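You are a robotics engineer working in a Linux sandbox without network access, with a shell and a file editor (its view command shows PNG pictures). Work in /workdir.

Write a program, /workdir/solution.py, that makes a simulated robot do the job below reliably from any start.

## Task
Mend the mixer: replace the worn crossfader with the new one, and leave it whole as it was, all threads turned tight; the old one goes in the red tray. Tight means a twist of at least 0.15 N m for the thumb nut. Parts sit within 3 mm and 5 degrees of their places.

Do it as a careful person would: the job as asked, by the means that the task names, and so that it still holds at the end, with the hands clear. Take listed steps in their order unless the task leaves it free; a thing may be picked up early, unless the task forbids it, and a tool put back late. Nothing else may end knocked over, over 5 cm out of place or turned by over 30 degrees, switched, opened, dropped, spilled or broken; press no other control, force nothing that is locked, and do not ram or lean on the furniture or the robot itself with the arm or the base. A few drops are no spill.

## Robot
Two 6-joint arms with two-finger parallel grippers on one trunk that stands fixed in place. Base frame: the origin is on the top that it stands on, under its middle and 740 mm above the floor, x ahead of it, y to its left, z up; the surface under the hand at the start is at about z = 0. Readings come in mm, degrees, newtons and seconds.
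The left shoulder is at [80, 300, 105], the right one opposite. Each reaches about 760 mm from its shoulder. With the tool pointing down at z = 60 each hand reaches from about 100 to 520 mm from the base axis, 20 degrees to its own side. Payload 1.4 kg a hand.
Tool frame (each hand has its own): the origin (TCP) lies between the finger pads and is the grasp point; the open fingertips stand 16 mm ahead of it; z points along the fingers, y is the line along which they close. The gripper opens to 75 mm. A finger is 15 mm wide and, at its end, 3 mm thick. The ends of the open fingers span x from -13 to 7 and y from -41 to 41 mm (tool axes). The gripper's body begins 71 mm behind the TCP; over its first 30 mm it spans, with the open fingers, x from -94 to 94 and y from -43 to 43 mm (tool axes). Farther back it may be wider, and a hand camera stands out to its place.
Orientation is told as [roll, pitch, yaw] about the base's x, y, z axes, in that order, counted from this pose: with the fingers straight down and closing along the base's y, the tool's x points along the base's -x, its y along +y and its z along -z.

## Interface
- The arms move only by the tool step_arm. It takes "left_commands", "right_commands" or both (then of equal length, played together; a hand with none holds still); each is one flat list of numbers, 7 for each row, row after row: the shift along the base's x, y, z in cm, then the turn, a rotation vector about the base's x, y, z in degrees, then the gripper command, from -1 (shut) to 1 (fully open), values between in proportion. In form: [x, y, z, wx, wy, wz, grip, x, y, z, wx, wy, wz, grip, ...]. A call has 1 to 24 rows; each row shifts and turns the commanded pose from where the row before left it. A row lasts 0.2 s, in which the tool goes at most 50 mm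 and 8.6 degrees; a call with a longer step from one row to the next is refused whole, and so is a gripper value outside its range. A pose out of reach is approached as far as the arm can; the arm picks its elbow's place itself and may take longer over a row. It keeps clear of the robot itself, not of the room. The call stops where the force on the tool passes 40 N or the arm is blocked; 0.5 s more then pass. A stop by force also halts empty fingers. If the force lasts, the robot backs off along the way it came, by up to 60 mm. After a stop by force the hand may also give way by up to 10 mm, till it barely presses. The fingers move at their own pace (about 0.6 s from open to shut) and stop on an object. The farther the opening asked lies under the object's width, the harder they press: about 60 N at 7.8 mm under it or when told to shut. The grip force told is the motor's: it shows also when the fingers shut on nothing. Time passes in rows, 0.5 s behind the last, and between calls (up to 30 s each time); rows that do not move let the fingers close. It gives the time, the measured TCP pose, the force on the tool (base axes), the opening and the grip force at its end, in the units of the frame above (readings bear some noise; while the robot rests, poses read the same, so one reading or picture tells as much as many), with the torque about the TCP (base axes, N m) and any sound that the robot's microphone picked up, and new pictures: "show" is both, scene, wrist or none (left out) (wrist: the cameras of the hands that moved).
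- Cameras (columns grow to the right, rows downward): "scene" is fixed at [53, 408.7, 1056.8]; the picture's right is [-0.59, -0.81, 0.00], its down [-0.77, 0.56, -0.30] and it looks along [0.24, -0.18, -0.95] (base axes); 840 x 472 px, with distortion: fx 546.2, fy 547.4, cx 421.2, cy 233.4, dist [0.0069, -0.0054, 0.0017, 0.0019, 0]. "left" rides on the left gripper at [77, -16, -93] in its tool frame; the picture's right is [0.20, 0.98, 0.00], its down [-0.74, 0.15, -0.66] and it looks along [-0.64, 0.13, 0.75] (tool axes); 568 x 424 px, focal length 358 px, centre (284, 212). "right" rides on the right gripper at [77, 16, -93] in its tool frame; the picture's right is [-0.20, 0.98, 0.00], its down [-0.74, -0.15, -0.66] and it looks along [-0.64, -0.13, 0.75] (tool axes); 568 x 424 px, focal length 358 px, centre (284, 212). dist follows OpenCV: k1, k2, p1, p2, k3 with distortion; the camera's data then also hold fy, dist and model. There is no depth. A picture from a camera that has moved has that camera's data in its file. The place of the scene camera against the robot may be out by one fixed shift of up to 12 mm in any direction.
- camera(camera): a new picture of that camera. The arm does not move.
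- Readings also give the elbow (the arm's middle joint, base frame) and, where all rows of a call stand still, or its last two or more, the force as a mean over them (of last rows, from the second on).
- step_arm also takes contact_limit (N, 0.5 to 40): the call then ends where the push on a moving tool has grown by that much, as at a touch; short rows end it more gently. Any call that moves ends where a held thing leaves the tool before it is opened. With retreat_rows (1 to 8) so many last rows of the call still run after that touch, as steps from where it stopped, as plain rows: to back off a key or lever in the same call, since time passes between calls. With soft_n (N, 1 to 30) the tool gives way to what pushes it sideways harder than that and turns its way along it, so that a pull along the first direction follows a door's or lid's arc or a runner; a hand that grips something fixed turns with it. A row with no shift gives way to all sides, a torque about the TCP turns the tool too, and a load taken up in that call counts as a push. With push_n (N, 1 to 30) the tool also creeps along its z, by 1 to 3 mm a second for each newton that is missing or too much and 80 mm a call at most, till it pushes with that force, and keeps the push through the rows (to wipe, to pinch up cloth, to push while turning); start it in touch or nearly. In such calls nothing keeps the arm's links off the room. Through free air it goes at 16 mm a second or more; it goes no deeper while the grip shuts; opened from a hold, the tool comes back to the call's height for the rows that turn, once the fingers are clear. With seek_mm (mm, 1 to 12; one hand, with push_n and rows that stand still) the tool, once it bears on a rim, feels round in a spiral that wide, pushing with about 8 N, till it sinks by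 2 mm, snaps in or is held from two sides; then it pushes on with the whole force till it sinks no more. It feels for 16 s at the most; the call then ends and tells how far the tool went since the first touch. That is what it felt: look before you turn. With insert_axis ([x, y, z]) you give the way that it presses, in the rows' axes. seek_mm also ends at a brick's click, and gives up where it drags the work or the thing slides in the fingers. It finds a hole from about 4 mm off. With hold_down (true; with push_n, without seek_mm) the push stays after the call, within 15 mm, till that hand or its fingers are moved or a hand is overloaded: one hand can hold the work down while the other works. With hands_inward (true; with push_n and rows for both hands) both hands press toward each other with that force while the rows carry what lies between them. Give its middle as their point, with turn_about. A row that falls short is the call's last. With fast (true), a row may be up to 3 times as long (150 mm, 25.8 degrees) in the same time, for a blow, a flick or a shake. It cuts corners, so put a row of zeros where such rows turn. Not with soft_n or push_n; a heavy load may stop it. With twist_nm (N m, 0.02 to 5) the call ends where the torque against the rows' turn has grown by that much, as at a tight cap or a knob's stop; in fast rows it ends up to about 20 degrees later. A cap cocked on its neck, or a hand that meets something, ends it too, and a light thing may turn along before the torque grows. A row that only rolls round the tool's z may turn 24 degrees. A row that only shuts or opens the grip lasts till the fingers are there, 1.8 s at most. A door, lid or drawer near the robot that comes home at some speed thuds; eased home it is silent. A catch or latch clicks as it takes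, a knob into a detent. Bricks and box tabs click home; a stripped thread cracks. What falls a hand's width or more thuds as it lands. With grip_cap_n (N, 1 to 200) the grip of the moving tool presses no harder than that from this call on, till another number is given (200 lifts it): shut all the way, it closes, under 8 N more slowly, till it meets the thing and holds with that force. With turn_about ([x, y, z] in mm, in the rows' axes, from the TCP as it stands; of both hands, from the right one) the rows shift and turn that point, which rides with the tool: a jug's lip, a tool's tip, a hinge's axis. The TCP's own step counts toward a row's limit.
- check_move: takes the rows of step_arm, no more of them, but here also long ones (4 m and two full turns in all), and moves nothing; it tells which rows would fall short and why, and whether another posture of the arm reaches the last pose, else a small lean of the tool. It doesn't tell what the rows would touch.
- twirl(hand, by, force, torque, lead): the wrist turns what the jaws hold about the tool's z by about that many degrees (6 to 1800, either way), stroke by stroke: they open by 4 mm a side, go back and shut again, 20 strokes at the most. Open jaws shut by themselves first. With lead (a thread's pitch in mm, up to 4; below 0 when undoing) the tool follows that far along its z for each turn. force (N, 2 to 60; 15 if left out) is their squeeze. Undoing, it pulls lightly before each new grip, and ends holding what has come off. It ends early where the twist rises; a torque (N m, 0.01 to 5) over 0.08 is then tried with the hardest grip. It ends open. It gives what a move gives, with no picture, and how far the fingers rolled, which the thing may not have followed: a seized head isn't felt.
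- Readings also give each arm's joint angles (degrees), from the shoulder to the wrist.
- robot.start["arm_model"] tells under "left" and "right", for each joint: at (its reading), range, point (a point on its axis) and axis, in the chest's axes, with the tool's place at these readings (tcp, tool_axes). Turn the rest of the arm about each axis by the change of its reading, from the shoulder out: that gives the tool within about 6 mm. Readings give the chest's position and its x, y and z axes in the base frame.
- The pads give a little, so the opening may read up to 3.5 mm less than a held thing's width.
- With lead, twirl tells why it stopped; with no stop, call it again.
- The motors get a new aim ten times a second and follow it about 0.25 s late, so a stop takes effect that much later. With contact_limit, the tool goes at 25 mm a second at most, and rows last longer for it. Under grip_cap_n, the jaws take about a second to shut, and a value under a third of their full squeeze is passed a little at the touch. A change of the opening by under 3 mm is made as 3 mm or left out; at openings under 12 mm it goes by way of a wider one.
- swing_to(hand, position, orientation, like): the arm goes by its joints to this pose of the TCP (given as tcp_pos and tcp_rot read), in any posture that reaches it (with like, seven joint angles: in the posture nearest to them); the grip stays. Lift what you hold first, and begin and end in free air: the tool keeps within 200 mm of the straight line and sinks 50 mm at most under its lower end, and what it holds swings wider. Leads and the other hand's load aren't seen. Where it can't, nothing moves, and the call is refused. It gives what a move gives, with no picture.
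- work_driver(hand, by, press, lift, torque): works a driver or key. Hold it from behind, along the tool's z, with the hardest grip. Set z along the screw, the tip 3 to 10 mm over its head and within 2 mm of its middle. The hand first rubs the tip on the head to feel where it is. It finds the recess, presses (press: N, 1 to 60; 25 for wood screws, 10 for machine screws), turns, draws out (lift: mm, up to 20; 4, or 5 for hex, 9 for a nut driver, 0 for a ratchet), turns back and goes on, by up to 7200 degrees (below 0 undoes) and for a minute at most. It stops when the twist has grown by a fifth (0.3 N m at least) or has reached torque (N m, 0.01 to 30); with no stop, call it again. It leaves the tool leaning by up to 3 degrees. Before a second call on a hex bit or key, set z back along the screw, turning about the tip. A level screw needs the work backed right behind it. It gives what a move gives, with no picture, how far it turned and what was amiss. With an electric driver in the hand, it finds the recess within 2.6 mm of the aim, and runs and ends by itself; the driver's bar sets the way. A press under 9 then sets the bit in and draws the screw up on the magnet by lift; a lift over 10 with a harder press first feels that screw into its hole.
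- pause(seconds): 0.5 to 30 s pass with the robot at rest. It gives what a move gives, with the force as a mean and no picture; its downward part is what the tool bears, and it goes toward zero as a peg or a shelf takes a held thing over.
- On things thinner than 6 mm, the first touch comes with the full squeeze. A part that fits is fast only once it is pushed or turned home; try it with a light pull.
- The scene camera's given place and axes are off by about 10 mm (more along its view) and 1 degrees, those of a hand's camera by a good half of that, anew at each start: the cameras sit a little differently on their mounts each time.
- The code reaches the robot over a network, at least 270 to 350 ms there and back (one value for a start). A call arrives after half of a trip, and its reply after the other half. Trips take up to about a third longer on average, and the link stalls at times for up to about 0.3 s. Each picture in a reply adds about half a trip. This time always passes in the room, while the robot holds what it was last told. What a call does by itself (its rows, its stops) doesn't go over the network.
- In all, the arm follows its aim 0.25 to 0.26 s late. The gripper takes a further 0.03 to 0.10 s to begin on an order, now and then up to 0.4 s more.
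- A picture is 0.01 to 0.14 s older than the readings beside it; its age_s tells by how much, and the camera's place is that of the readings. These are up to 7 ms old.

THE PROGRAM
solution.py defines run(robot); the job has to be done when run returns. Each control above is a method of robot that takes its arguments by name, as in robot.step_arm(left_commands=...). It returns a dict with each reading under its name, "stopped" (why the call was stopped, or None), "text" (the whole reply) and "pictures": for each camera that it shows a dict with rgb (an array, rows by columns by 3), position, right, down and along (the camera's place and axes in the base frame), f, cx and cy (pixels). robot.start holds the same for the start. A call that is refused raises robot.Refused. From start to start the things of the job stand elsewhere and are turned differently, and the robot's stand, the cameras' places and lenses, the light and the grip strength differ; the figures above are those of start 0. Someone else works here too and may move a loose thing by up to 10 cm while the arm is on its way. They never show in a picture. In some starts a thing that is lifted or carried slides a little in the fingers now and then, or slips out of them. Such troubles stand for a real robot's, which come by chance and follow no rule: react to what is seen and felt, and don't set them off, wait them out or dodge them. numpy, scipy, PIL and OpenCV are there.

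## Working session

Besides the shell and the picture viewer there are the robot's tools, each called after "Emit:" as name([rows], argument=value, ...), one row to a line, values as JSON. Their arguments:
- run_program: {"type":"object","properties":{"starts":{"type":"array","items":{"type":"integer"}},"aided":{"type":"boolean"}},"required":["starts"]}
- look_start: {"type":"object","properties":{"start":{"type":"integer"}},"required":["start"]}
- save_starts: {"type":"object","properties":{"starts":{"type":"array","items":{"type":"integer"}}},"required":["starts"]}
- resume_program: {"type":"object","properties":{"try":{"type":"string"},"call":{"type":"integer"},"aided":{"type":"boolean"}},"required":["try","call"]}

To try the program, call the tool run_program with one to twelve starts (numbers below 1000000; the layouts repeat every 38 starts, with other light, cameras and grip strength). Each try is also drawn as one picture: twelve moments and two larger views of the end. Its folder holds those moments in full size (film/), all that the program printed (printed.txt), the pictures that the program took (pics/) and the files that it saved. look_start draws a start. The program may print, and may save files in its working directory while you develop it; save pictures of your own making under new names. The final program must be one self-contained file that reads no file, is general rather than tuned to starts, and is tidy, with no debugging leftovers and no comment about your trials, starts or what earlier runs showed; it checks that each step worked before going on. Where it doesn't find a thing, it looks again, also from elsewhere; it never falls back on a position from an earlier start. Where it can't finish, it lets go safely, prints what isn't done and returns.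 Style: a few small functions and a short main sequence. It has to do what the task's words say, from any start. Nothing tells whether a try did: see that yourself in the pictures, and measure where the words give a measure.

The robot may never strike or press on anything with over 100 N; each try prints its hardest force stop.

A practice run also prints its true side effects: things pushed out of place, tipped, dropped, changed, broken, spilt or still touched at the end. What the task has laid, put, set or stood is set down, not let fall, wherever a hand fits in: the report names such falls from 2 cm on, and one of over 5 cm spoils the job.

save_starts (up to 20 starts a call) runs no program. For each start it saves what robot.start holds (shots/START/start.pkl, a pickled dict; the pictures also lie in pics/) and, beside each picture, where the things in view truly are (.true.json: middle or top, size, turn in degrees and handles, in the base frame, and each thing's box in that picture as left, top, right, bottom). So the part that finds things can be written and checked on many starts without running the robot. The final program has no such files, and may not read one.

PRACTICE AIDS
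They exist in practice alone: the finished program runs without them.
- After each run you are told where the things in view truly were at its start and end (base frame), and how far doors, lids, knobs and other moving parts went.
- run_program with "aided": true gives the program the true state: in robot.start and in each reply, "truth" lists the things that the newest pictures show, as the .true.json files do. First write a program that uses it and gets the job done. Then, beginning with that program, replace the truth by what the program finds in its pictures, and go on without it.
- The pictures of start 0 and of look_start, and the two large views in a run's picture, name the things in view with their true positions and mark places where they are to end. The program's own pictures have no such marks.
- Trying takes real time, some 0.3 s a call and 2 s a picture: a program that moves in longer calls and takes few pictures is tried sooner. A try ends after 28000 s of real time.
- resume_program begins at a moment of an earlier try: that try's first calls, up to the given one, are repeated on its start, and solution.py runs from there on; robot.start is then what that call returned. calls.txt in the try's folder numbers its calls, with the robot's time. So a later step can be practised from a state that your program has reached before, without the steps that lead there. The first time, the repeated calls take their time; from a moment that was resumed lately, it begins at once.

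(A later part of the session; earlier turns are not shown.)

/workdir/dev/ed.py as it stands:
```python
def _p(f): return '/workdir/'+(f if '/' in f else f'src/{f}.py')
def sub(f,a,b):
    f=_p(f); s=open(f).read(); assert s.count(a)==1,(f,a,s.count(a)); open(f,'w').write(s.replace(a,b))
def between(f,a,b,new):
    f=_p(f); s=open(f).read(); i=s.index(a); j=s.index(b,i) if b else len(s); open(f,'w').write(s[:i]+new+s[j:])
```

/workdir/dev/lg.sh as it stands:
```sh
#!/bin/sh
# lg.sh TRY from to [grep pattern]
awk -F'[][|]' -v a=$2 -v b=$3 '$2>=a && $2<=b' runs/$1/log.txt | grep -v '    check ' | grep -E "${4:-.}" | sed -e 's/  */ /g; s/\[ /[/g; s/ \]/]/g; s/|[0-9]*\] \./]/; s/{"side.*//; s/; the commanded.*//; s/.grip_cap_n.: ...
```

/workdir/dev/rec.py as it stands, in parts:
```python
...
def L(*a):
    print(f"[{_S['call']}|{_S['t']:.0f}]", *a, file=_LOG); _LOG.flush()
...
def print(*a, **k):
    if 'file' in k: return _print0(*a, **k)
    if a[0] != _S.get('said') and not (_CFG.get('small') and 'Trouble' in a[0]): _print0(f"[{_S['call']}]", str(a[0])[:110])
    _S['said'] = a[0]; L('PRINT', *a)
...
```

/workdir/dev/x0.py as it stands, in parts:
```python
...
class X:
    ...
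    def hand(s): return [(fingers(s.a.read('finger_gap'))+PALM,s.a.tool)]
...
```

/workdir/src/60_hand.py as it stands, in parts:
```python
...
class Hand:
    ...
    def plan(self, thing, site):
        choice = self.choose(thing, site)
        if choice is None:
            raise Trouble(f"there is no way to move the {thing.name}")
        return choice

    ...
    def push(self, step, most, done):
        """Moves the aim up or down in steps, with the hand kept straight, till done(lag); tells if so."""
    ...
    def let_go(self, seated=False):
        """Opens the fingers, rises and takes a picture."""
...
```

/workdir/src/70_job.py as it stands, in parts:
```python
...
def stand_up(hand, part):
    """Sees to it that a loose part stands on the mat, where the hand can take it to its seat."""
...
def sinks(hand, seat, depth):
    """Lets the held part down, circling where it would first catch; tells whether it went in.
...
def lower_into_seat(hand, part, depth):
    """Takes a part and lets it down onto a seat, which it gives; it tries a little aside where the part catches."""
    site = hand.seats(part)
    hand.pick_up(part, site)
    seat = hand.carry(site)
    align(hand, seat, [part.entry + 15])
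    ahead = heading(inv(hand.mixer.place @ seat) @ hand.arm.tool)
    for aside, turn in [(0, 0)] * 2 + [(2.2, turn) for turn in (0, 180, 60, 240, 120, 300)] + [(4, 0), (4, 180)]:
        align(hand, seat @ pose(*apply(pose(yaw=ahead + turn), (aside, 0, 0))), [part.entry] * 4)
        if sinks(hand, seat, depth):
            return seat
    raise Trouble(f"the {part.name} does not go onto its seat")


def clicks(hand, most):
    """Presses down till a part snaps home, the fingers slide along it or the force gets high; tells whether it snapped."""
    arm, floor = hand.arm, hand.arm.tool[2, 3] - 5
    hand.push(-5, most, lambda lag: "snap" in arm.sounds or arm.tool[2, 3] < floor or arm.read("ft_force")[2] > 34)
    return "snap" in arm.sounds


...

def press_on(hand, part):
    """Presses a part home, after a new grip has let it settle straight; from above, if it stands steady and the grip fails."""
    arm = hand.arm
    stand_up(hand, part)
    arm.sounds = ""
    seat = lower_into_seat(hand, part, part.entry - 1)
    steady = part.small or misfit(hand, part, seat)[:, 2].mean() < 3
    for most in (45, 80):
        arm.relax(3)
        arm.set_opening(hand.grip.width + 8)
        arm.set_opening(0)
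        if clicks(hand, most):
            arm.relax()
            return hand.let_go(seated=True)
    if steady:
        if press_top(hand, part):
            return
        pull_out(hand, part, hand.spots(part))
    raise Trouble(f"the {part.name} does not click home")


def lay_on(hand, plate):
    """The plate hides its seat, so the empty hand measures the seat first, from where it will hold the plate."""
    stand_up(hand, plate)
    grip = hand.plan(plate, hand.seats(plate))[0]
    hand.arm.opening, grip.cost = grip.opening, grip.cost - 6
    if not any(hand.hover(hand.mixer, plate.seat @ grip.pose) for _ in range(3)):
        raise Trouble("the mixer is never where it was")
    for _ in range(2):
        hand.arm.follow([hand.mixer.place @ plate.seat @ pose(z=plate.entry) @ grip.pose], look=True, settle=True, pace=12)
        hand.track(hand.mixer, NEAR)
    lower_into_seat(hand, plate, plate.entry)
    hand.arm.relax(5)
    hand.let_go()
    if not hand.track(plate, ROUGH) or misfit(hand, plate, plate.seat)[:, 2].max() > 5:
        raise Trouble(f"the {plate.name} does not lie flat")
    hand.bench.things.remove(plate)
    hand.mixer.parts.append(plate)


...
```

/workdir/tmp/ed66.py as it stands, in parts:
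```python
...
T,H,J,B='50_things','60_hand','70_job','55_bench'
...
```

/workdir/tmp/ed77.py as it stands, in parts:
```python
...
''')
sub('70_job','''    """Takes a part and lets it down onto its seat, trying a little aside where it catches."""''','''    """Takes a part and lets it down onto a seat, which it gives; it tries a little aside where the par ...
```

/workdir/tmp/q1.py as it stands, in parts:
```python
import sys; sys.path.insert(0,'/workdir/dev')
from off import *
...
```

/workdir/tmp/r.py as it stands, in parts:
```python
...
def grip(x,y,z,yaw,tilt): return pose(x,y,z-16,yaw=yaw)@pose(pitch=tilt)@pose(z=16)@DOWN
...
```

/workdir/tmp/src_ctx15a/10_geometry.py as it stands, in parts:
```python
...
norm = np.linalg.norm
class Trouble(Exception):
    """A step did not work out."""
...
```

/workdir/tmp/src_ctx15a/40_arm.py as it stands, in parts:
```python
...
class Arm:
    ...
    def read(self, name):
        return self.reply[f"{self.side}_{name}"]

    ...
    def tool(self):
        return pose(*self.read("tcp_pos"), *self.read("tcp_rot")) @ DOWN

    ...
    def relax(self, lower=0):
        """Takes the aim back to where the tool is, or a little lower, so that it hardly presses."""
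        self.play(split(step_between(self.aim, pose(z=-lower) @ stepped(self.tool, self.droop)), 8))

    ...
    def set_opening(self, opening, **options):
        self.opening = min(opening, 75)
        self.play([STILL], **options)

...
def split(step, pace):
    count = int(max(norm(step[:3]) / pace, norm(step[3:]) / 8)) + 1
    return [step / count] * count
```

```bash
cd /workdir; W=165 sh dev/lg.sh 047_start303 795 872 | grep -v "check\|inspect" | head -90
```

```text
[795] r 1 d [0. 0. -5.] [-0.1 0.4 0.] -> [455.2 -138.7 98.4] [-0.7 -23.5 38.1] gap 0.0 F [-6.2 -1.5 25.2] Tz 0.0 
[796] r 1 d [0. 0. -5.] [-0.3 0.4 0.1] -> [454.7 -137.4 95.1] [-0.6 -23. 38.2] gap 0.0 F [-6.8 -3. 25.7] Tz 0.0 
[797] r 11 d [1.9 1.6 82.8] [2.5 -5.7 -0.3] -> [454.6 -137.7 110.5] [-0.9 -23.3 38.2] gap 0.0 F [-1.1 -1.7 -0.2] Tz 0.0 
[798] r 1 d [0. 0. 0.] [0. 0. 0.] -> [454.7 -137.7 110.5] [-0.9 -23.3 38.2] gap 32.0 F [-0.7 -0.4 0.3] Tz 0.02 
[799] r 6 d [0. 0. 49.9] [0. 0. 0.] -> [454.8 -138. 160.6] [-1. -23.5 38.2] gap 32.0 F [-1.7 -0.5 -0.7] Tz -0.03 PIC 
[801|2266] plan red cap w13.5 lean20 to [440. -380. 0.] roll -16->-58
[803] r 16 d [-5.3 -4.4 -15.6] [-0.2 0.7 0.2] -> [449.4 -141.9 143.8] [-0.5 -22.2 38.3] gap 32.0 F [-1.3 -0.5 -0.3] Tz 0.01 PIC 
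[803|2274] track red cap True q=0.63 moved [1.7 0.6 0.3 -0.6 0.5 -0.2] miss [7. 3.9 -78.3]
[804] r 14 d [-5.8 -5.1 -35.4] [-0.5 -0.2 -0.4] -> [443.3 -147. 108.3] [-1. -22.1 38.2] gap 32.0 F [-0.6 -0.8 -0.8] Tz 0.02 PIC 
[804|2279] track red cap True q=0.58 moved [-1.5 -0.4 0.2 0.3 -0.4 0.1] miss [11.6 8.6 -42.6]
[805] r 13 d [6.3 4.8 -22.8] [0.4 -0.3 0.1] -> [449.9 -142.5 87.2] [-1. -22.7 38.4] gap 32.0 F [-0.4 0.5 -0.2] Tz -0.01 PIC 
[805|2283] track red cap True q=0.52 moved [-0.9 -0.6 -0.5 0.1 0. -0.] miss [4.1 3.4 -22.]
[806] r 11 d [-1.1 -0.2 -2.2] [-0. 0.1 -0.2] -> [448.9 -142.7 83.7] [-0.8 -22.6 38.1] gap 32.0 F [0.2 0.4 0.2] Tz 0.0 PIC 
[806|2286] track red cap True q=0.48 moved [-0.8 -0.1 0.4 -0.3 0.1 -0.4] miss [4.3 3.5 -18.1]
[807] r 11 d [-0.9 -0.1 1.7] [-0.3 0.1 -0.4] -> [447.8 -143.2 84.8] [-0.8 -22.2 37.7] gap 32.0 F [0.2 -0.5 -0.2] Tz -0.01 PIC 
[807|2290] track red cap True q=0.46 moved [0.1 -0.3 0.2 -0. 0. 0.] miss [5.5 3.7 -19.]
[808] r 1 d [0. 0. 0.] [0. 0. 0.] -> [447.9 -141.8 84.9] [-0.8 -22.4 37.7] gap 13.7 F [1.4 0.7 0.8] Tz 0.02 {cap200} 
[809] r 1 d [0. 0. 8.] [0. 0. 0.] -> [448.2 -142. 89.5] [-0.8 -22.4 37.7] gap 13.7 F [-1.1 -1. -1.6] Tz 0.01 
[810] r 1 d [0. 0. 8.] [0. 0. 0.] -> [447.6 -142.2 97.5] [-0.7 -22.2 37.6] gap 13.7 F [-0.7 -1.4 -1.3] Tz 0.03 
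[811|2293] plan red cap w13.5 lean20 to [440. -380. 0.] roll -15->-58
[813] r 24 d [-12.5 -242.5 -28.5] [-1.5 2.5 7.6] -> [435.8 -385.7 73.4] [-0.7 -19.5 45.3] gap 13.7 F [-1.7 1.3 -0.4] Tz -0.01 
[814] r 2 d [-0.2 -0.1 -0.1] [0.1 0.1 0.1] -> [435.9 -385.2 73.4] [-0.7 -19.6 45.4] gap 13.7 F [0.1 0.8 -0.7] Tz 0.03 PIC 
[815] r 13 d [-0.4 0.7 -36.4] [0.8 0.2 -0.2] -> [434.3 -384.2 36.8] [0.3 -20. 44.7] gap 13.7 F [-0.6 0.1 -0.1] Tz 0.0 
[816] r 1 d [0. 0. -5.] [0. 0. 0.] -> [436.4 -383.8 34.8] [0. -20.1 44.9] gap 13.7 F [-0.9 0. 1.4] Tz 0.02 
[817] r 1 d [0. 0. -5.] [0.1 0.2 0.] -> [435.6 -384.5 30.2] [0. -20.1 44.9] gap 13.7 F [-3. 0.6 0.9] Tz -0.01 
[818] r 1 d [0. 0. -5.] [0.1 0.2 -0.1] -> [435.6 -384.4 24.2] [0.6 -19.9 44.6] gap 13.7 F [0.5 0.3 1.3] Tz -0.01 
[819] r 1 d [0. 0. -5.] [-0.1 -0.2 0.] -> [436.1 -384.4 19.9] [0.3 -20.1 44.8] gap 13.7 F [1.6 -0.4 0.6] Tz -0.03 
[820] r 1 d [0. 0. -5.] [-0.1 0. -0.1] -> [436.2 -384.4 19.5] [0.2 -20.1 44.8] gap 13.7 F [2.4 -0.9 5.8] Tz 0.0 
[821] r 1 d [0. 0. -5.] [0. 0.1 -0.1] -> [436. -384.6 19.2] [0.2 -20.1 44.7] gap 13.7 F [0.6 -1. 8.1] Tz -0.01 
[822] r 2 d [1.7 -0.4 9.4] [0. -0.4 0.3] -> [436. -384.3 19.8] [0.2 -20.1 44.8] gap 13.7 F [-1.6 0.2 2.2] Tz -0.02 
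[823] r 1 d [0. 0. 0.] [0. 0. 0.] -> [430.9 -379.8 20.4] [2. -19.9 43.9] gap 31.2 F [-0.4 0.4 4.2] Tz 0.01 
[824] r 6 d [0.7 -0.2 49.9] [0. 0. 0.] -> [436.5 -382.5 62.5] [0.9 -20.3 44.6] gap 31.6 F [0.1 0.8 -0.5] Tz 0.0 PIC 
[824|2317] find red cap 1 (array([441.9, -380. , -1.]), -136, np.float64(1.0))
[824|2317] locate red cap at [441.9 -380. -1.] up [-0. 0. 1.] hd -136 truth []
[824|2317] PRINT Trouble: the red cap does not click home.
[825] r 1 d [-0.2 2.3 -3.6] [0.6 0.3 0.1] -> [436.6 -382.4 62.5] [0.9 -20.3 44.6] gap 31.6 F [1. -0.5 -0.8] Tz -0.04 
[827] r 6 d [0. 0. 50.] [0. 0. 0.] -> [436.1 -381.3 108.8] [1.3 -20.1 44.6] gap 31.6 F [-3.3 0. -1.8] Tz 0.03 PIC 
[829] r 24 d [-101.3 24.7 40.4] [-7.8 20.6 -55.7] -> [336.6 -358.2 152.4] [0.3 -0.6 -11.9] gap 74.9 F [-0.4 -0.7 0.4] Tz 0.03 
[830] r 2 d [-0.2 0. 0.] [0.2 0.1 0.1] -> [336.6 -358.2 152.4] [0.3 -0.6 -11.9] gap 74.9 F [-0.2 -0.6 -0.2] Tz 0.01 PIC 
[830|2330] find red cap 1 (array([446.9, -382.7, -2.4]), -136, np.float64(1.0))
[830|2330] locate red cap at [446.9 -382.7 -2.4] up [-0. 0. 1.] hd -136 truth []
[834|2330] plan red cap w23.4 lean0 to [453.3 -139.5 65.8] roll 31->-99
[836] r 22 d [110.6 -24.9 -73.6] [0.6 0.4 -34.] -> [446.4 -382.8 78.5] [-0.1 -0.1 -45.9] gap 41.7 F [-0.3 0.4 -0.5] Tz -0.01 PIC 
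[836|2340] find red cap 1 (array([440.2, -380.6, -3.1]), -136, np.float64(1.0))
[836|2340] locate red cap at [440.2 -380.6 -3.1] up [-0. 0. 1.] hd -136 truth []
[837] r 13 d [-6. 2.1 -42.6] [0.1 0. -0.4] -> [440.4 -380.7 36.5] [0.1 0. -46.6] gap 41.7 F [-1.4 0.8 -0.9] Tz -0.04 
[838] r 1 d [0. 0. -5.] [0. 0. 0.] -> [441.1 -381.9 34.] [0.2 -0.2 -46.7] gap 41.7 F [0.4 -0.8 1.2] Tz -0.02 
[839] r 1 d [0. 0. -5.] [0.1 0.2 0.] -> [440.9 -381.1 29.9] [0.2 -0.2 -46.6] gap 41.7 F [-0.8 0.8 0.8] Tz 0.02 
[840] r 1 d [0. 0. -5.] [0.1 0.1 0.] -> [441.2 -380.9 25.6] [0.2 -0.2 -46.6] gap 41.7 F [0.1 0.1 0.3] Tz 0.01 
[841] r 1 d [0. 0. -5.] [0. 0.2 0.] -> [440.7 -381.1 19.9] [0.1 0.2 -46.6] gap 41.7 F [0.6 0.5 0.4] Tz 0.0 
[842] r 1 d [0. 0. -5.] [-0.1 -0.1 0.] -> [441.2 -381.4 15.7] [0.1 0.1 -46.6] gap 41.7 F [0.5 0.1 3.4] Tz 0.01 
[843] r 1 d [0. 0. -5.] [-0.1 -0.1 0.] -> [441.6 -380.3 15.2] [0.2 -0.2 -46.3] gap 41.7 F [-1.3 -0.6 6.] Tz 0.04 
[844] r 2 d [1.2 0.4 14.7] [0. -0.5 0.3] -> [440. -380.8 19.1] [0.1 0.1 -46.2] gap 41.7 F [-3. 0.7 -0.6] Tz -0.04 
[844|2353] feel_level red cap level -2.2
[845] r 11 d [0. 0.6 7.7] [-0.2 0. -0.1] -> [440.9 -379.9 28.2] [0. -0.2 -46.2] gap 41.7 F [-1.3 0.3 -0.5] Tz 0.01 PIC 
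[845|2356] track red cap True q=0.68 moved [-1.9 0.8 -0. -0. 0. 0.2] miss [-2.7 0.4 -30.4]
[846] r 11 d [-2.7 0.4 -9.4] [0.2 0.1 0.1] -> [438.7 -379.3 19.4] [0.2 -0.1 -46.] gap 41.7 F [1.2 -0.1 0.5] Tz -0.04 PIC 
[846|2360] track red cap True q=0.65 moved [-0.3 -0.1 -0. 0. -0. 0.1] miss [-0.9 -0.3 -21.6]
[847] r 1 d [0. 0. 0.] [0. 0. 0.] -> [439.4 -379.3 20.4] [0.2 -0.1 -46.] gap 23.4 F [1.8 -0.2 0.7] Tz 0.02 {cap200} 
[848] r 5 d [0.1 0. 45.] [0. 0. 0.] -> [438.2 -378.8 60.2] [0. 0.4 -46.] gap 23.4 F [-1.3 0.7 -1.6] Tz 0.02 
[849|2364] plan red cap w23.4 lean0 to [453.3 -139.5 65.8] roll 31->-99
[851] r 24 d [14.7 175.8 77.9] [-8.5 -2.2 139.9] -> [454. -204.6 141.8] [-2.9 -0.1 93.9] gap 23.4 F [3. 1.7 1.2] Tz -0.05 
[852] r 17 d [-1.8 63.1 0.1] [-1.6 -0.1 33.3] -> [451.8 -140.5 141.9] [-2.5 1.5 127.3] gap 23.4 F [-1.1 0. 0.] Tz 0.01 PIC 
[852|2375] track red cap True q=0.73 moved [2.5 0.7 -1.3 0.3 0.4 0.4] miss [1.5 -0.4 -21.6]
[853] r 13 d [1.8 1.4 -26.8] [0.7 0.9 0.6] -> [453.3 -138.9 116.3] [-2.4 0.3 127.9] gap 23.4 F [-1.3 -0.6 0.1] Tz -0.02 PIC 
[853|2378] track red cap True q=0.69 moved [-1.6 0. -0.1 0.1 0.1 0.2] miss [1.2 -0.1 -21.6]
[854] r 12 d [-0.6 -0.2 -16.2] [-0.1 0.1 0.1] -> [453.1 -138.9 99.4] [-2. 0.3 128.] gap 23.4 F [0.5 -0.2 1.2] Tz 0.0 PIC 
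[854|2382] track red cap True q=0.67 moved [-0.2 -0.1 0.2 -0.1 -0.1 -0.1] miss [1. -0.1 -21.7]
[855] r 11 d [-0.7 -0.1 0.8] [0.1 -0.2 -0.] -> [452.5 -138.8 100.7] [-2.4 0.5 128.2] gap 23.4 F [0.9 0.1 0.9] Tz 0.03 PIC 
[855|2386] track red cap True q=0.66 moved [-0.4 0.3 -0.2 0.1 0.1 0.1] miss [1.2 -0.1 -21.7]
[856] r 5 d [0. 0. -8.] [0. 0. 0.] -> [452.1 -138.8 92.4] [-2.3 0.5 128.2] gap 23.4 F [1. 0.4 0.5] Tz -0.02 
[857] r 20 d [0. 0. 0.] [0. 0. 0.] -> [452.2 -139. 93.6] [-2.5 0.6 128.2] gap 23.4 F [0.6 0. 1.4] Tz -0.02 
[858] r 4 d [0. 0. -9.] [0. 0. 0.] -> [452.1 -139.9 86.8] [-2.4 0.6 128.] gap 23.4 F [-2.2 -0.4 1.9] Tz -0.02 
[858|2395] SINKS red cap True [-1.1 -0.9 0.8] entry-depth 1
[859] r 1 d [-0.4 -1.1 0.1] [-0.1 -0.1 -0.2] -> [451.9 -139.7 87.2] [-2.6 0.7 128.1] gap 23.4 F [0.7 0.4 1.9] Tz 0.01 
[860] r 1 d [0. 0. 0.] [0. 0. 0.] -> [451.7 -140. 85.5] [-2.6 0.7 128.] gap 31.6 F [0.5 0.7 1.3] Tz 0.0 
[861] r 1 d [0. 0. 0.] [0. 0. 0.] -> [452.1 -140.1 85.1] [-2.7 0.7 128.] gap 23.8 F [-1. -0.8 0.1] Tz -0.01 
[862] r 1 d [0. -0.2 -1.7] [0.1 -0.2 0.] -> [452.2 -139.9 85.1] [-2.8 0.7 128.] gap 23.8 F [0.4 1.7 2.8] Tz -0.02 
[863] r 1 d [0. 0. 0.] [0. 0. 0.] -> [451.7 -140.2 83.1] [-2.7 0.6 128.] gap 31.6 F [0.9 1.6 0.] Tz -0.01 
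[864] r 1 d [0. 0. 0.] [0. 0. 0.] -> [452.2 -140. 83.] [-2.8 0.7 128.] gap 23.4 F [0. 0.4 1.1] Tz 0.01 
[865] r 1 d [0.1 0.1 0.9] [0.1 -0.2 0.] -> [452.1 -140. 83.1] [-2.8 0.7 128.] gap 23.4 F [0.3 0.6 0.1] Tz 0.01 
[866] r 1 d [0. 0. 0.] [0. 0. 0.] -> [452.1 -139.8 83.1] [-2.8 0.7 128.1] gap 41.3 F [0.9 0.5 0.8] Tz -0.01 
[867] r 6 d [0.1 0. 50.] [0. 0. 0.] -> [451.7 -140.1 133.9] [-3.2 0.7 128.1] gap 41.3 F [-2. -2.1 -1.2] Tz 0.01 PIC 
[868] r 1 d [0. 0. 0.] [0. 0. 0.] -> [451.7 -140. 134.1] [-3. 0.6 128.1] gap 0.0 F [-1.3 -1. -0.9] Tz 0.0 
[869] r 24 d [-0.4 -0.4 -21.1] [-6.9 -2.9 180.3] -> [452.1 -139.2 129.6] [-2.2 1.3 145.] gap 0.0 F [0.6 0.7 2.] Tz -0.03 [('right hand out of reach, approached as fa
[869|2409] PRINT Trouble: a pose is out of reach.
[870] r 1 d [0.5 -1.5 -0.2] [0.3 -0.1 -1.] -> [451.8 -139.9 129.2] [-2.5 1.3 144.7] gap 0.0 F [5.6 1.8 1.9] Tz 0.0 
[872] r 1 d [0. 0. 0.] [0. 0. 0.] -> [452.1 -139.9 129.3] [-2.7 1.5 144.5] gap 41.3 F [1.7 0.9 0.] Tz 0.04 
```

```bash
cd /workdir && cat > tmp/p4.py <<'E'
import re,glob,sys,numpy as np
for f in sorted(glob.glob('/workdir/runs/%s_*/log.txt'%sys.argv[1])):
    name=f.split('/')[-2]; L=open(f).read().split('\n'); plan=None; out=[]
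    for i,l in enumerate(L):
        m=re.search(r'plan (\w+ cap|new crossfader) w([\d.]+) lean(\d+)',l)
        if m: plan=m.groups()
        m=re.search(r'SINKS (\w+ cap|new crossfader) True \[(.*?)\]',l)
        if m:
            fs=[];zs=[];snap=False;why=''
            for l2 in L[i+1:i+70]:
                if 'PRINT' in l2: why=l2[-14:]
                if 'STEP' in l2 or 'PRINT' in l2 or 'plan' in l2: break
                mm=re.search(r'-> \[(.*?)\] \[(.*?)\] gap +([\d.]+) F \[(.*?)\]',l2)
                if not mm or float(mm[3])>1 or not re.search(r'\. [lr] 1 d',l2): continue
                F=list(map(float,mm[4].split())); z=float(mm[1].split()[2])
                if 'snap' in l2: snap=True; break
                fs.append(F[2]); zs.append(z); c=l2[1:l2.index('|')]
            out.append(f"{plan[0][:3]}/{plan[1][:2]}/{plan[2]}:{'ok' if snap else 'FAIL@'+c}{max(fs or [0]):.0f}{'' if snap else why}")
    print(name[9:],' '.join(out))
E
python3 tmp/p4.py 047; W=150 sh dev/lg.sh 047_start303 774 796 '\. |track' | cut -c1-140
```

```text
212 new/19/0:ok20 lef/13/0:ok9 rig/13/10:ok12 red/23/10:FAIL@75027 red/23/0:FAIL@90927 red/23/10:ok17
215 new/19/20:FAIL@353-1 out of reach. new/19/0:ok11 lef/13/10:ok17 rig/13/10:ok16 red/13/20:FAIL@83527 red/23/0:FAIL@910-1 out of reach. red/13/10:FAIL@100827 red/13/10:FAIL@109827 red/23/20:FAIL@122426 red/13/20:FAIL@131225 red/13/20:ok16
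222 new/19/0:ok12 lef/23/0:FAIL@652-1 out of reach. lef/13/10:ok17 rig/23/0:ok18 red/13/0:ok12
259 new/19/10:ok14
274 new/19/0:FAIL@7360ot click home. new/19/10:ok22 lef/13/0:ok16 rig/23/0:ok22 red/13/0:ok9
288 new/19/0:FAIL@363-0 out of reach. new/19/0:ok23 lef/13/10:FAIL@71324 lef/13/0:ok24 rig/13/10:ok11 red/13/20:FAIL@92626 red/13/10:ok11
290 new/19/0:ok16 lef/13/0:ok22 rig/13/0:ok20 red/13/0:ok13
291 new/19/0:ok14 lef/13/0:ok23 rig/13/10:ok14 red/23/0:ok20
303 new/19/0:ok20 lef/13/0:ok17 rig/13/0:ok7 red/13/20:FAIL@79626 red/23/0:FAIL@868-1 out of reach. red/13/20:FAIL@98424 red/13/20:FAIL@107626 red/23/10:FAIL@11480 out of reach. red/13/30:FAIL@127421
[774] r 6 d [0.1 0.1 50.] [0. 0. 0.] -> [449.9 -142.1 136.5] [-0.8 -23.5 38.6] gap 31.6 F [-2.1 -1.2 -1.5] Tz -0.01 PIC 
[775] r 1 d [0. 0. 0.] [0. 0. 0.] -> [449.9 -142.2 136.6] [-0.8 -23.5 38.6] gap 0.0 F [1. 0.1 -1.4] Tz 0.0 
[776] r 12 d [3. 3. -21.] [-0.6 0.6 -0.5] -> [452.7 -139.6 116.6] [-0.8 -22.7 38.1] gap 0.0 F [1.6 0.4 0.3] Tz 0.02 PIC 
[776|2233] track red cap True q=0.61 moved [0.8 0.5 -0.4 0.1 0. 0.2] miss [2.5 1.4 -51.6]
[777] r 11 d [1. 0.8 -8.4] [-0. 0. 0.2] -> [454. -138.6 108.] [-1. -22.7 38.4] gap 0.0 F [-0.6 0.1 -0.3] Tz 0.01 PIC 
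[777|2236] track red cap True q=0.60 moved [-0.6 -0.2 0.1 0.1 -0.1 -0.] miss [0.6 0.2 -42.8]
[778] r 11 d [-0.9 -0.4 0.4] [0.2 0. -0.] -> [452.8 -139. 107.3] [-0.5 -22.6 38.2] gap 0.0 F [-2.2 -0.4 -0.6] Tz -0.01 PIC 
[778|2240] track red cap True q=0.60 moved [0.1 -0.2 -0. 0. -0. -0.] miss [1.9 0.4 -42.1]
[779] r 1 d [0. 0. -3.] [0. 0. 0.] -> [453.5 -139. 106.1] [-0.6 -22.7 38.2] gap 0.0 F [1.5 1.3 1.] Tz -0.03 
[780] r 1 d [0. 0. -3.] [0. 0.1 0.] -> [453.6 -138.1 104.] [-0.6 -22.8 38.3] gap 0.0 F [0.4 0.1 2.6] Tz 0.02 
[781] r 1 d [0. 0. -3.] [0. 0.2 0.] -> [454.4 -139.5 103.] [-0.6 -22.9 38.2] gap 0.0 F [0.1 -0.5 2.2] Tz -0.04 
[782] r 1 d [0. 0. -3.] [-0.1 0.2 0.] -> [454.1 -138.7 103.] [-0.7 -23. 38.3] gap 0.0 F [1.6 0.9 6.1] Tz -0.01 
[783] r 1 d [0. 0. -3.] [-0.1 0.3 0.] -> [454.1 -139.1 102.9] [-0.6 -22.9 38.2] gap 0.0 F [-0.7 0. 4.9] Tz 0.01 
[784] r 1 d [0. 0. -5.] [0. 0. 0.] -> [454.3 -138.9 102.5] [-0.6 -23. 38.2] gap 0.0 F [1. 0.1 8.5] Tz 0.0 
[785] r 1 d [0. 0. -5.] [0. 0.1 0.] -> [453.7 -137.9 102.] [-0.9 -23.7 38.4] gap 0.0 F [-4.9 -1.8 6.1] Tz 0.01 
[786] r 1 d [0. 0. -5.] [-0.3 0.6 -0.1] -> [453.9 -138.8 101.9] [-0.9 -23.8 38.3] gap 0.0 F [-1.8 -0.8 8.2] Tz 0.02 
[787] r 1 d [0. 0. -5.] [-0.2 0.7 0.1] -> [453.7 -137.9 101.] [-1. -23.7 38.5] gap 0.0 F [-5.9 -2.9 9.2] Tz -0.01 
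[788] r 1 d [0. 0. -5.] [-0.2 0.7 -0.2] -> [454.3 -138. 100.9] [-0.7 -23.2 38.2] gap 0.0 F [-3.9 -1.6 10.2] Tz 0.02 
[789] r 1 d [0. 0. -5.] [-0.1 0.3 0.1] -> [454.6 -137.1 100.3] [-0.7 -23.3 38.2] gap 0.0 F [-4.2 -1.6 13.3] Tz -0.02 
[790] r 1 d [0. 0. -5.] [-0.1 0.3 0.] -> [454.7 -138. 100.1] [-0.6 -23.3 38.1] gap 0.0 F [-4.3 -1.7 16.1] Tz 0.02 
[791] r 1 d [0. 0. -5.] [-0.2 0.2 0.1] -> [454.6 -138. 99.6] [-0.6 -23.3 38.] gap 0.0 F [-5.9 -3.4 16.1] Tz -0.03 
[792] r 1 d [0. 0. -5.] [-0.2 0.3 0.1] -> [454.8 -137.7 99.5] [-0.7 -23.3 38.2] gap 0.0 F [-4.6 -1.9 19.4] Tz 0.03 
[793] r 1 d [0. 0. -5.] [-0.2 0.3 0.1] -> [454.8 -137.7 99.1] [-0.6 -23.3 38.2] gap 0.0 F [-5.3 -2.8 20.4] Tz 0.03 
[794] r 1 d [0. 0. -5.] [-0.2 0.2 0.] -> [455.2 -137.8 98.8] [-0.7 -23.4 38.2] gap 0.0 F [-5.1 -2.7 24.] Tz 0.01 
[795] r 1 d [0. 0. -5.] [-0.1 0.4 0.] -> [455.2 -138.7 98.4] [-0.7 -23.5 38.1] gap 0.0 F [-6.2 -1.5 25.2] Tz 0.0 
[796] r 1 d [0. 0. -5.] [-0.3 0.4 0.1] -> [454.7 -137.4 95.1] [-0.6 -23. 38.2] gap 0.0 F [-6.8 -3. 25.7] Tz 0.0 
```

```bash
cd /workdir && cat > tmp/ed78.py <<'E'
import sys; sys.path.insert(0,'/workdir/dev')
from ed import *
between('70_job','def clicks(','def lay_on(','''def press_on(hand, part):
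    """Presses a part home, after a new grip has let it settle straight; a push ends where the hand slides on past it."""
    arm = hand.arm
    stand_up(hand, part)
    arm.sounds = ""
    lower_into_seat(hand, part, part.entry - 1)
    for most in (45, 80):
        arm.relax(3)
        arm.set_opening(hand.grip.width + 8)
        arm.set_opening(0)
        floor = arm.tool[2, 3] - 5
        hand.push(-5, most, lambda lag: "snap" in arm.sounds or arm.tool[2, 3] < floor or arm.read("ft_force")[2] > 34)
        if "snap" in arm.sounds:
            arm.relax()
            return hand.let_go(seated=True)
    raise Trouble(f"the {part.name} does not click home")


''')
sub('70_job','''        if sinks(hand, seat, depth):
            return seat
''','''        if sinks(hand, seat, depth):
            return
''')
sub('70_job','''    """Takes a part and lets it down onto a seat, which it gives; it tries a little aside where the part catches."""''','''    """Takes a part and lets it down onto its seat, trying a little aside where it catches."""''')
E
python3 tmp/ed78.py
grep "STEP\|PRINT\|plan \|locate" runs/047_start259/log.txt | cut -c1-150 | sed 's/  */ /g; s/truth.*//; s/{.*//' | awk '!s[$2$3$4$5$6$7$8$9]++' | head -70
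```

```text
[26|94] locate mixer at [244.4 17.5 2.1] up [-0. 0. 1.] hd 174 
[26|94] STEP 0 stand_up new crossfader 
[239|107] plan new crossfader w23.5 lean50 to [-240. 49. 10.] roll 9->-45
[242|202] locate new crossfader at [ 12.4 -150.5 19.2] up [-0. -1. -0.] hd -73 
[248|220] PRINT Trouble: a pose is out of reach.
[255|225] plan new crossfader w23.5 lean50 to [ 385.5 -370.5 10. ] roll 13->20
[268|255] locate new crossfader at [ 383.6 -370.1 14.2] up [ 0. -1. 0.] hd 151 
[374|255] plan new crossfader w21.4 lean0 to [-217.2 9.4 10. ] roll 13->-57
[376|322] locate new crossfader at [ 383.3 -371.3 9.9] up [ 0. -1. 0.] hd 151 
[393|366] locate new crossfader at [-215.7 8.7 29.8] up [ 0. -1. 0.] hd 15 
[401|385] plan new crossfader w7.8 lean30 to [-97.1 179.2 2.8] roll 100->71
[405|405] locate new crossfader at [-242.6 2.7 27.9] up [ 0. -1. -0.] hd 15 
[411|417] locate new crossfader at [-243.7 3.7 22. ] up [-0. -1. -0.] hd 16 
[430|461] locate new crossfader at [-102.1 172. 3.7] up [-0. -0. 1.] hd 76 
[432|461] STEP 1 pull_off left cap 
[434|461] plan left cap w13.5 lean10 to [520. 260. 0.] roll -40->-5
[459|521] locate left cap at [524. 260. -3.7] up [ 0. -0. 1.] hd -179 
[461|521] STEP 2 pull_off right cap 
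[463|521] plan right cap w23.4 lean0 to [-180. 160. 0.] roll 32->-26
[485|578] locate right cap at [-181.3 157.3 -2.6] up [0. 0. 1.] hd 150 
[487|578] STEP 3 pull_off red cap 
[489|578] plan red cap w13.5 lean0 to [-220. 100. 0.] roll 46->-49
[513|644] locate red cap at [-220.4 99.1 3.9] up [ 0. -0. 1.] hd -90 
[515|644] STEP 4 unscrew left nut 
[517|644] plan left nut w23.4 lean20 to [ 80. 140. 0.] roll -41->-74
[576|897] locate left nut at [ 81.8 139.5 2.3] up [0. 0. 1.] hd 150 
[578|897] STEP 5 unscrew right nut 
[580|897] plan right nut w23.4 lean0 to [-260. 40. 0.] roll -66->36
[637|1156] locate right nut at [-261.2 38.9 6.2] up [ 0. -0. 1.] hd -30 
[639|1156] STEP 6 lift_off face plate 
[641|1156] plan face plate w11.6 lean10 to [340. 280. 0.] roll 28->-90
[667|1225] locate face plate at [344.9 282.3 -4.5] up [0. 0. 1.] hd 0 
[669|1225] STEP 7 scrap worn crossfader 
[671|1225] plan worn crossfader w19.1 lean0 to [488.6 120.8 9.8] roll -32->103
[686|1271] locate red tray at [484.3 108.6 1.1] up [ 0. -0. 1.] hd 19 
[695|1285] locate worn crossfader at [485.7 110. 6.8] up [-0. -0. 1.] hd 49 
[695|1285] STEP 8 press_on new crossfader 
[699|1285] plan new crossfader w19.1 lean10 to [251.3 123.1 33.6] roll -36->-35
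[703|1309] locate new crossfader at [-108.2 171.5 5.1] up [-0. 0. 1.] hd 76 
[740|1388] STEP 9 lay_on face plate 
[744|1388] plan face plate w11.6 lean20 to [250.4 90.7 58.7] roll -95->31
[751|1414] plan face plate w11.6 lean20 to [245. 90.1 61.6] roll -95->31
[754|1430] locate face plate at [346.7 282.6 -4.9] up [0. 0. 1.] hd 0 
[790|1547] STEP 10 screw_on left nut 
[794|1547] plan left nut w23.4 lean20 to [338.9 125.2 64.8] roll -73->-41
[797|1562] locate left nut at [ 81.8 138.5 2.4] up [0. 0. 1.] hd 150 
[814|1612] locate left nut at [111.1 185.2 0.8] up [-0. 0. 1.] hd 147 
[1532|1871] PRINT Trouble: there is no way to move the left nut.
[1538|2297] locate left nut at [118.9 187.2 1.9] up [-0. 0. 1.] hd 147 
[1593|2378] locate left nut at [119.7 187.5 1.6] up [-0. 0. 1.] hd 150 
[1627|2472] locate left nut at [119.5 187.6 2.3] up [-0. 0. 1.] hd 150 
[1632|2509] locate left nut at [119.1 187.7 2.6] up [-0. 0. 1.] hd 150 
[1637|2546] locate left nut at [119.8 187.7 2. ] up [-0. 0. 1.] hd 150 
[1642|2583] locate left nut at [119.4 188. 3.1] up [-0. 0. 1.] hd 144 
[1692|2658] locate left nut at [119.2 187.6 2.2] up [-0. 0. 1.] hd 141 
[1695|2676] PRINT Not done: screw on the left nut, screw on the right nut, press on the left cap, press on the right cap, press on the red cap.
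```

View /workdir/runs/047_start259/film.png

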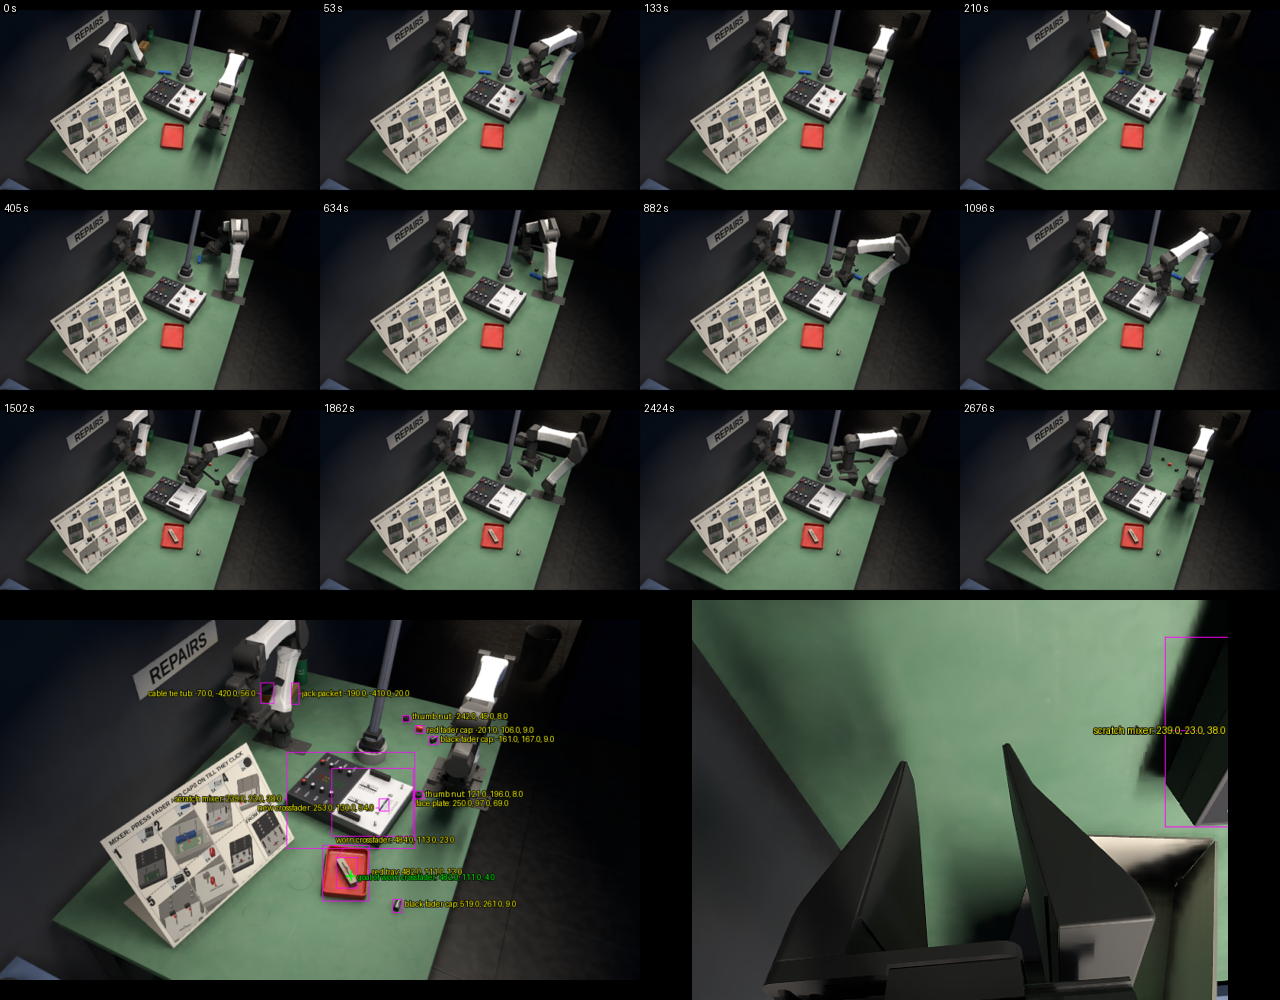

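```bash
cd /workdir && W=175 sh dev/lg.sh 047_start259 794 816 | grep -v "inspect" | head -40; grep -n "check" runs/047_start259/log.txt | sed -n '300,304p' | cut -c1-220; W=175 sh dev/lg.sh 047_start259 1531 1545 | head -20
```

```text
[794|1547] plan left nut w23.4 lean20 to [338.9 125.2 64.8] roll -73->-41
[796] l 24 d [-83.6 49.7 26.5] [14.1 3.6 80.4] -> [77. 141. 161.9] [0.3 -19.8 -15.5] gap 41.8 F [-0.8 -0.8 1.4] Tz -0.01 
[797] l 14 d [-0. 0. -79.] [0. 0. 0.] -> [76.8 140. 84.3] [0.1 -20.2 -15.3] gap 41.8 F [-0.2 0.5 -0.6] Tz -0.02 PIC 
[797|1562] find left nut 1 (array([81.8, 138.5, 2.4]), 150, np.float64(1.0))
[797|1562] locate left nut at [81.8 138.5 2.4] up [0. 0. 1.] hd 150 truth []
[798] l 13 d [-0.2 0. -42.8] [-0.1 0.2 0.5] -> [76.7 140.4 41.8] [0. -19.8 -14.7] gap 41.8 F [0.4 0.4 0.3] Tz -0.02 
[799] l 1 d [0. 0. -5.] [0. 0. 0.] -> [76.7 140. 38.] [-0.1 -19.9 -14.6] gap 41.8 F [0.2 -1.4 1.1] Tz 0.03 
[800] l 1 d [0. 0. -5.] [0.1 0.1 -0.1] -> [76.1 140.7 32.5] [-0.1 -19.8 -14.7] gap 41.8 F [0.2 -0.1 1.4] Tz -0.03 
[801] l 1 d [0. 0. -5.] [0.1 0. 0.1] -> [76.6 141. 28.1] [-0.1 -19.8 -14.4] gap 41.8 F [-0.4 -0.2 0.9] Tz 0.02 
[802] l 1 d [0. 0. -5.] [0.1 0. -0.3] -> [76.8 140. 22.9] [0. -19.8 -15.] gap 41.8 F [-1. -1.1 1.4] Tz 0.0 
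[803] l 1 d [0. 0. -5.] [0. 0. 0.3] -> [76.4 139.8 22.7] [0. -19.8 -15.1] gap 41.6 F [-1.1 1.6 6.5] Tz -0.01 
[804] l 1 d [0. 0. -5.] [0. 0. 0.3] -> [76.4 139.8 22.7] [0. -19.8 -15.1] gap 41.6 F [-0.5 1.8 6.3] Tz -0.02 [('left hand out of reach, approached as far as the arm can', "row
[804|1573] PRINT Trouble: a pose is out of reach.
[805] l 1 d [-0.1 0.2 -0.8] [0. -0.1 0.] -> [76.4 139.8 22.7] [0. -19.8 -15.1] gap 41.6 F [0.6 0.7 6.7] Tz 0.0 
[807] l 6 d [0. -0.2 49.9] [0. 0. 0.] -> [77.1 141. 64.9] [0.7 -19.5 -15.] gap 41.8 F [0.6 0.9 -0.7] Tz -0.04 PIC 
[809] l 24 d [-1.5 41.4 83.5] [15.4 16.4 -66.5] -> [76. 181.9 151.5] [0.4 -1. -82.6] gap 74.6 F [-1.4 -0.2 -0.1] Tz 0.01 
[810] l 6 d [0.5 1.4 1.1] [0.7 -0.6 0.3] -> [75.8 183.9 151.9] [0.7 -0.5 -82.6] gap 74.6 F [0.3 0.3 0.6] Tz -0.03 PIC 
[810|1584] find left nut 1 None
[812] l 19 d [42.6 10.7 -2.] [0.2 0.8 21.4] -> [118.2 194. 150.2] [0. -0.2 -61.1] gap 74.6 F [-0.4 0. 0.6] Tz 0.0 PIC 
[812|1598] find left nut 1 None
[814] l 23 d [-86.4 -10.3 -0.2] [0.2 0.1 -42.3] -> [31.8 183.6 149.8] [0. 0.1 -103.6] gap 74.6 F [1.3 0.5 0.] Tz -0.01 PIC 
[814|1612] find left nut 1 (array([111.1, 185.2, 0.8]), 12, np.float64(1.0))
[814|1612] locate left nut at [111.1 185.2 0.8] up [-0. 0. 1.] hd 147 truth []
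879:[831|1612]    check left hand would fall short: row 24 (row 24: the arm would meet the robot's body; short by 56.0 mm and 0.0 degrees; no clear posture reaches the last p
880:[832|1612]    check left hand would fall short: row 24 (row 24: the arm would meet the robot's body; short by 52.0 mm and 0.0 degrees; no clear posture reaches the last p
881:[833|1612]    check left hand would fall short: row 5, 6, 7, 8, 9, 24 (row 5: the arm would meet the robot's body; short by 6.0 mm and 0.0 degrees; no clear posture reach
882:[834|1612]    check left hand would fall short: row 5, 6, 7, 8, 9, 10, 24 (row 5: the arm would meet the robot's body; short by 7.0 mm and 0.0 degrees; no clear posture r
883:[835|1612]    check left hand would fall short: row 23, 24 (row 23: the arm would meet the robot's body; short by 17.0 mm and 0.0 degrees; no clear posture reaches the la
[1532|1871] PRINT Trouble: there is no way to move the left nut.
[1533] l 1 d [0. 0. 0.] [0. 0. 0.] -> [180.3 300.6 149.9] [0. 0.1 0.1] gap 74.6 F [0.2 0.7 -0.6] Tz 0.04 
[1535] l 2 d [0. 0. 0.] [0. 0. 0.] -> [180.3 300.5 149.9] [0. 0.1 0.1] gap 74.6 F [0.4 -0.7 0.6] Tz 0.04 PIC 
[1537] l 24 d [-72.4 -110.8 -0.5] [-0.5 0.1 -66.3] -> [108.8 190.1 149.8] [-0.2 -0.3 -66.2] gap 74.6 F [0.5 0.1 1.1] Tz 0.05 
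[1538] l 4 d [0.1 0.8 0.7] [0.5 -0.2 0.2] -> [109. 190.6 149.8] [-0.1 -0.1 -65.8] gap 74.6 F [-0.4 0.3 -0.5] Tz 0.03 PIC 
[1538|2297] find left nut 1 (array([118.9, 187.2, 1.9]), 147, np.float64(1.0))
[1538|2297] locate left nut at [118.9 187.2 1.9] up [-0. 0. 1.] hd 147 truth []
```

```bash
cd /workdir && cat > tmp/p5.py <<'E'
import re,glob,sys,numpy as np
for f in sorted(glob.glob('/workdir/runs/04[167]_*/log.txt')):
    name=f.split('/')[-2]; T=open(f).read(); side=re.search(r'SURVEY (\w+)',T)
    if not side: continue
    foot=np.array([60,300 if side[1]=='left' else -300]); out=[]; last={}
    T1=T.split('STEP 8')[0]
    for m in re.finditer(r'locate (\w+ cap|\w+ nut|new crossfader) at \[(.*?)\]',T1): last[m[1]]=np.array(m[2].split(),float)[:2]
    moved=[]
    T2=T.split('STEP 8')[-1]
    for k,p in last.items():
        m=re.search(r'locate %s at \[(.*?)\]'%k,T2)
        if m:
            d=np.linalg.norm(np.array(m[1].split(),float)[:2]-p)
            if d>25: moved.append(f'{k} {d:.0f}')
    print(name[4:],int(name[9:])%38,' '.join(f"{np.linalg.norm(p-foot):.0f}/{np.linalg.norm(p-(-40,-5)):.0f}" for p in last.values()),moved or '')
E
python3 tmp/p5.py; grep -c "check right" runs/047_start259/log.txt; awk -F'[][|]' '$2>814 && $2<1532' runs/047_start259/log.txt | grep "check" | sed 's/.*check //; s/row [0-9, ]*//g; s/short by.*//' | sort | uniq -c
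```

```text
start101 25 334/187 396/360 384/597 442/627 470/685 244/185 ['right nut 93']
start102 26 387/243 273/185 410/549 389/177 282/122 164/387 
start105 29 287/519 193/379 345/541 172/290 381/660 184/446 ['new crossfader 49']
start107 31 452/154 
start108 32 413/208 418/271 452/348 485/444 199/145 490/625 
start112 36 271/504 211/391 199/292 225/226 216/489 314/587 ['left cap 69']
start83 7 339/622 248/541 402/668 427/362 411/702 474/739 
start86 10 356/203 384/539 289/177 284/526 422/259 201/447 
start94 18 210/485 403/598 259/556 344/640 229/180 466/671 
start96 20 227/447 206/345 201/262 342/524 237/503 421/593 
start97 21 294/228 367/281 412/360 217/254 380/227 460/484 
start99 23 195/404 202/346 417/609 169/260 264/551 371/659 ['new crossfader 26']
start205 15 330/226 404/287 404/670 246/217 393/213 472/598 
start206 16 217/191 214/280 208/347 399/516 411/221 444/594 
start209 19 314/221 205/222 164/389 400/230 247/283 163/329 
start212 22 246/519 296/565 461/624 205/229 385/341 486/682 
start215 25 207/475 404/614 188/242 461/634 487/692 428/221 
start222 32 412/209 388/246 431/309 457/384 483/442 233/211 
start250 22 335/190 297/566 442/616 204/228 384/343 486/682 
start253 25 313/208 189/241 407/615 462/644 473/688 428/220 
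start259 31 347/227 466/623 284/259 416/228 206/220 245/299 
start212 22 226/504 297/566 462/625 206/229 385/339 486/682 
start215 25 158/238 425/631 461/634 476/699 427/220 482/680 
start222 32 247/208 406/558 474/599 396/485 484/443 483/639 ['left cap 55']
start259 31 207/188 466/623 280/215 345/208 162/189 414/226 
start274 8 295/591 216/511 400/682 414/227 343/631 412/708 
start288 22 194/176 198/213 442/616 384/340 484/680 304/579 
start290 24 210/234 231/489 241/525 437/399 481/670 144/207 
start291 25 203/218 387/600 442/627 468/676 484/645 355/592 
start303 37 235/524 376/610 331/592 427/622 476/691 434/679 
381
      2 left hand would fall short: (: the arm would meet the robot's body;
    616 left hand would fall short: (: the arm would meet the robot's body; 
      5 left hand would fall short: (: the arm would meet the robot's body; sh
      2 left hand would fall short: (: the arm would meet the robot's body; short
     32 right hand would fall short: (: the arm would meet the other arm; 
     57 right hand would fall short: (: the arm would meet the robot's body; 
```

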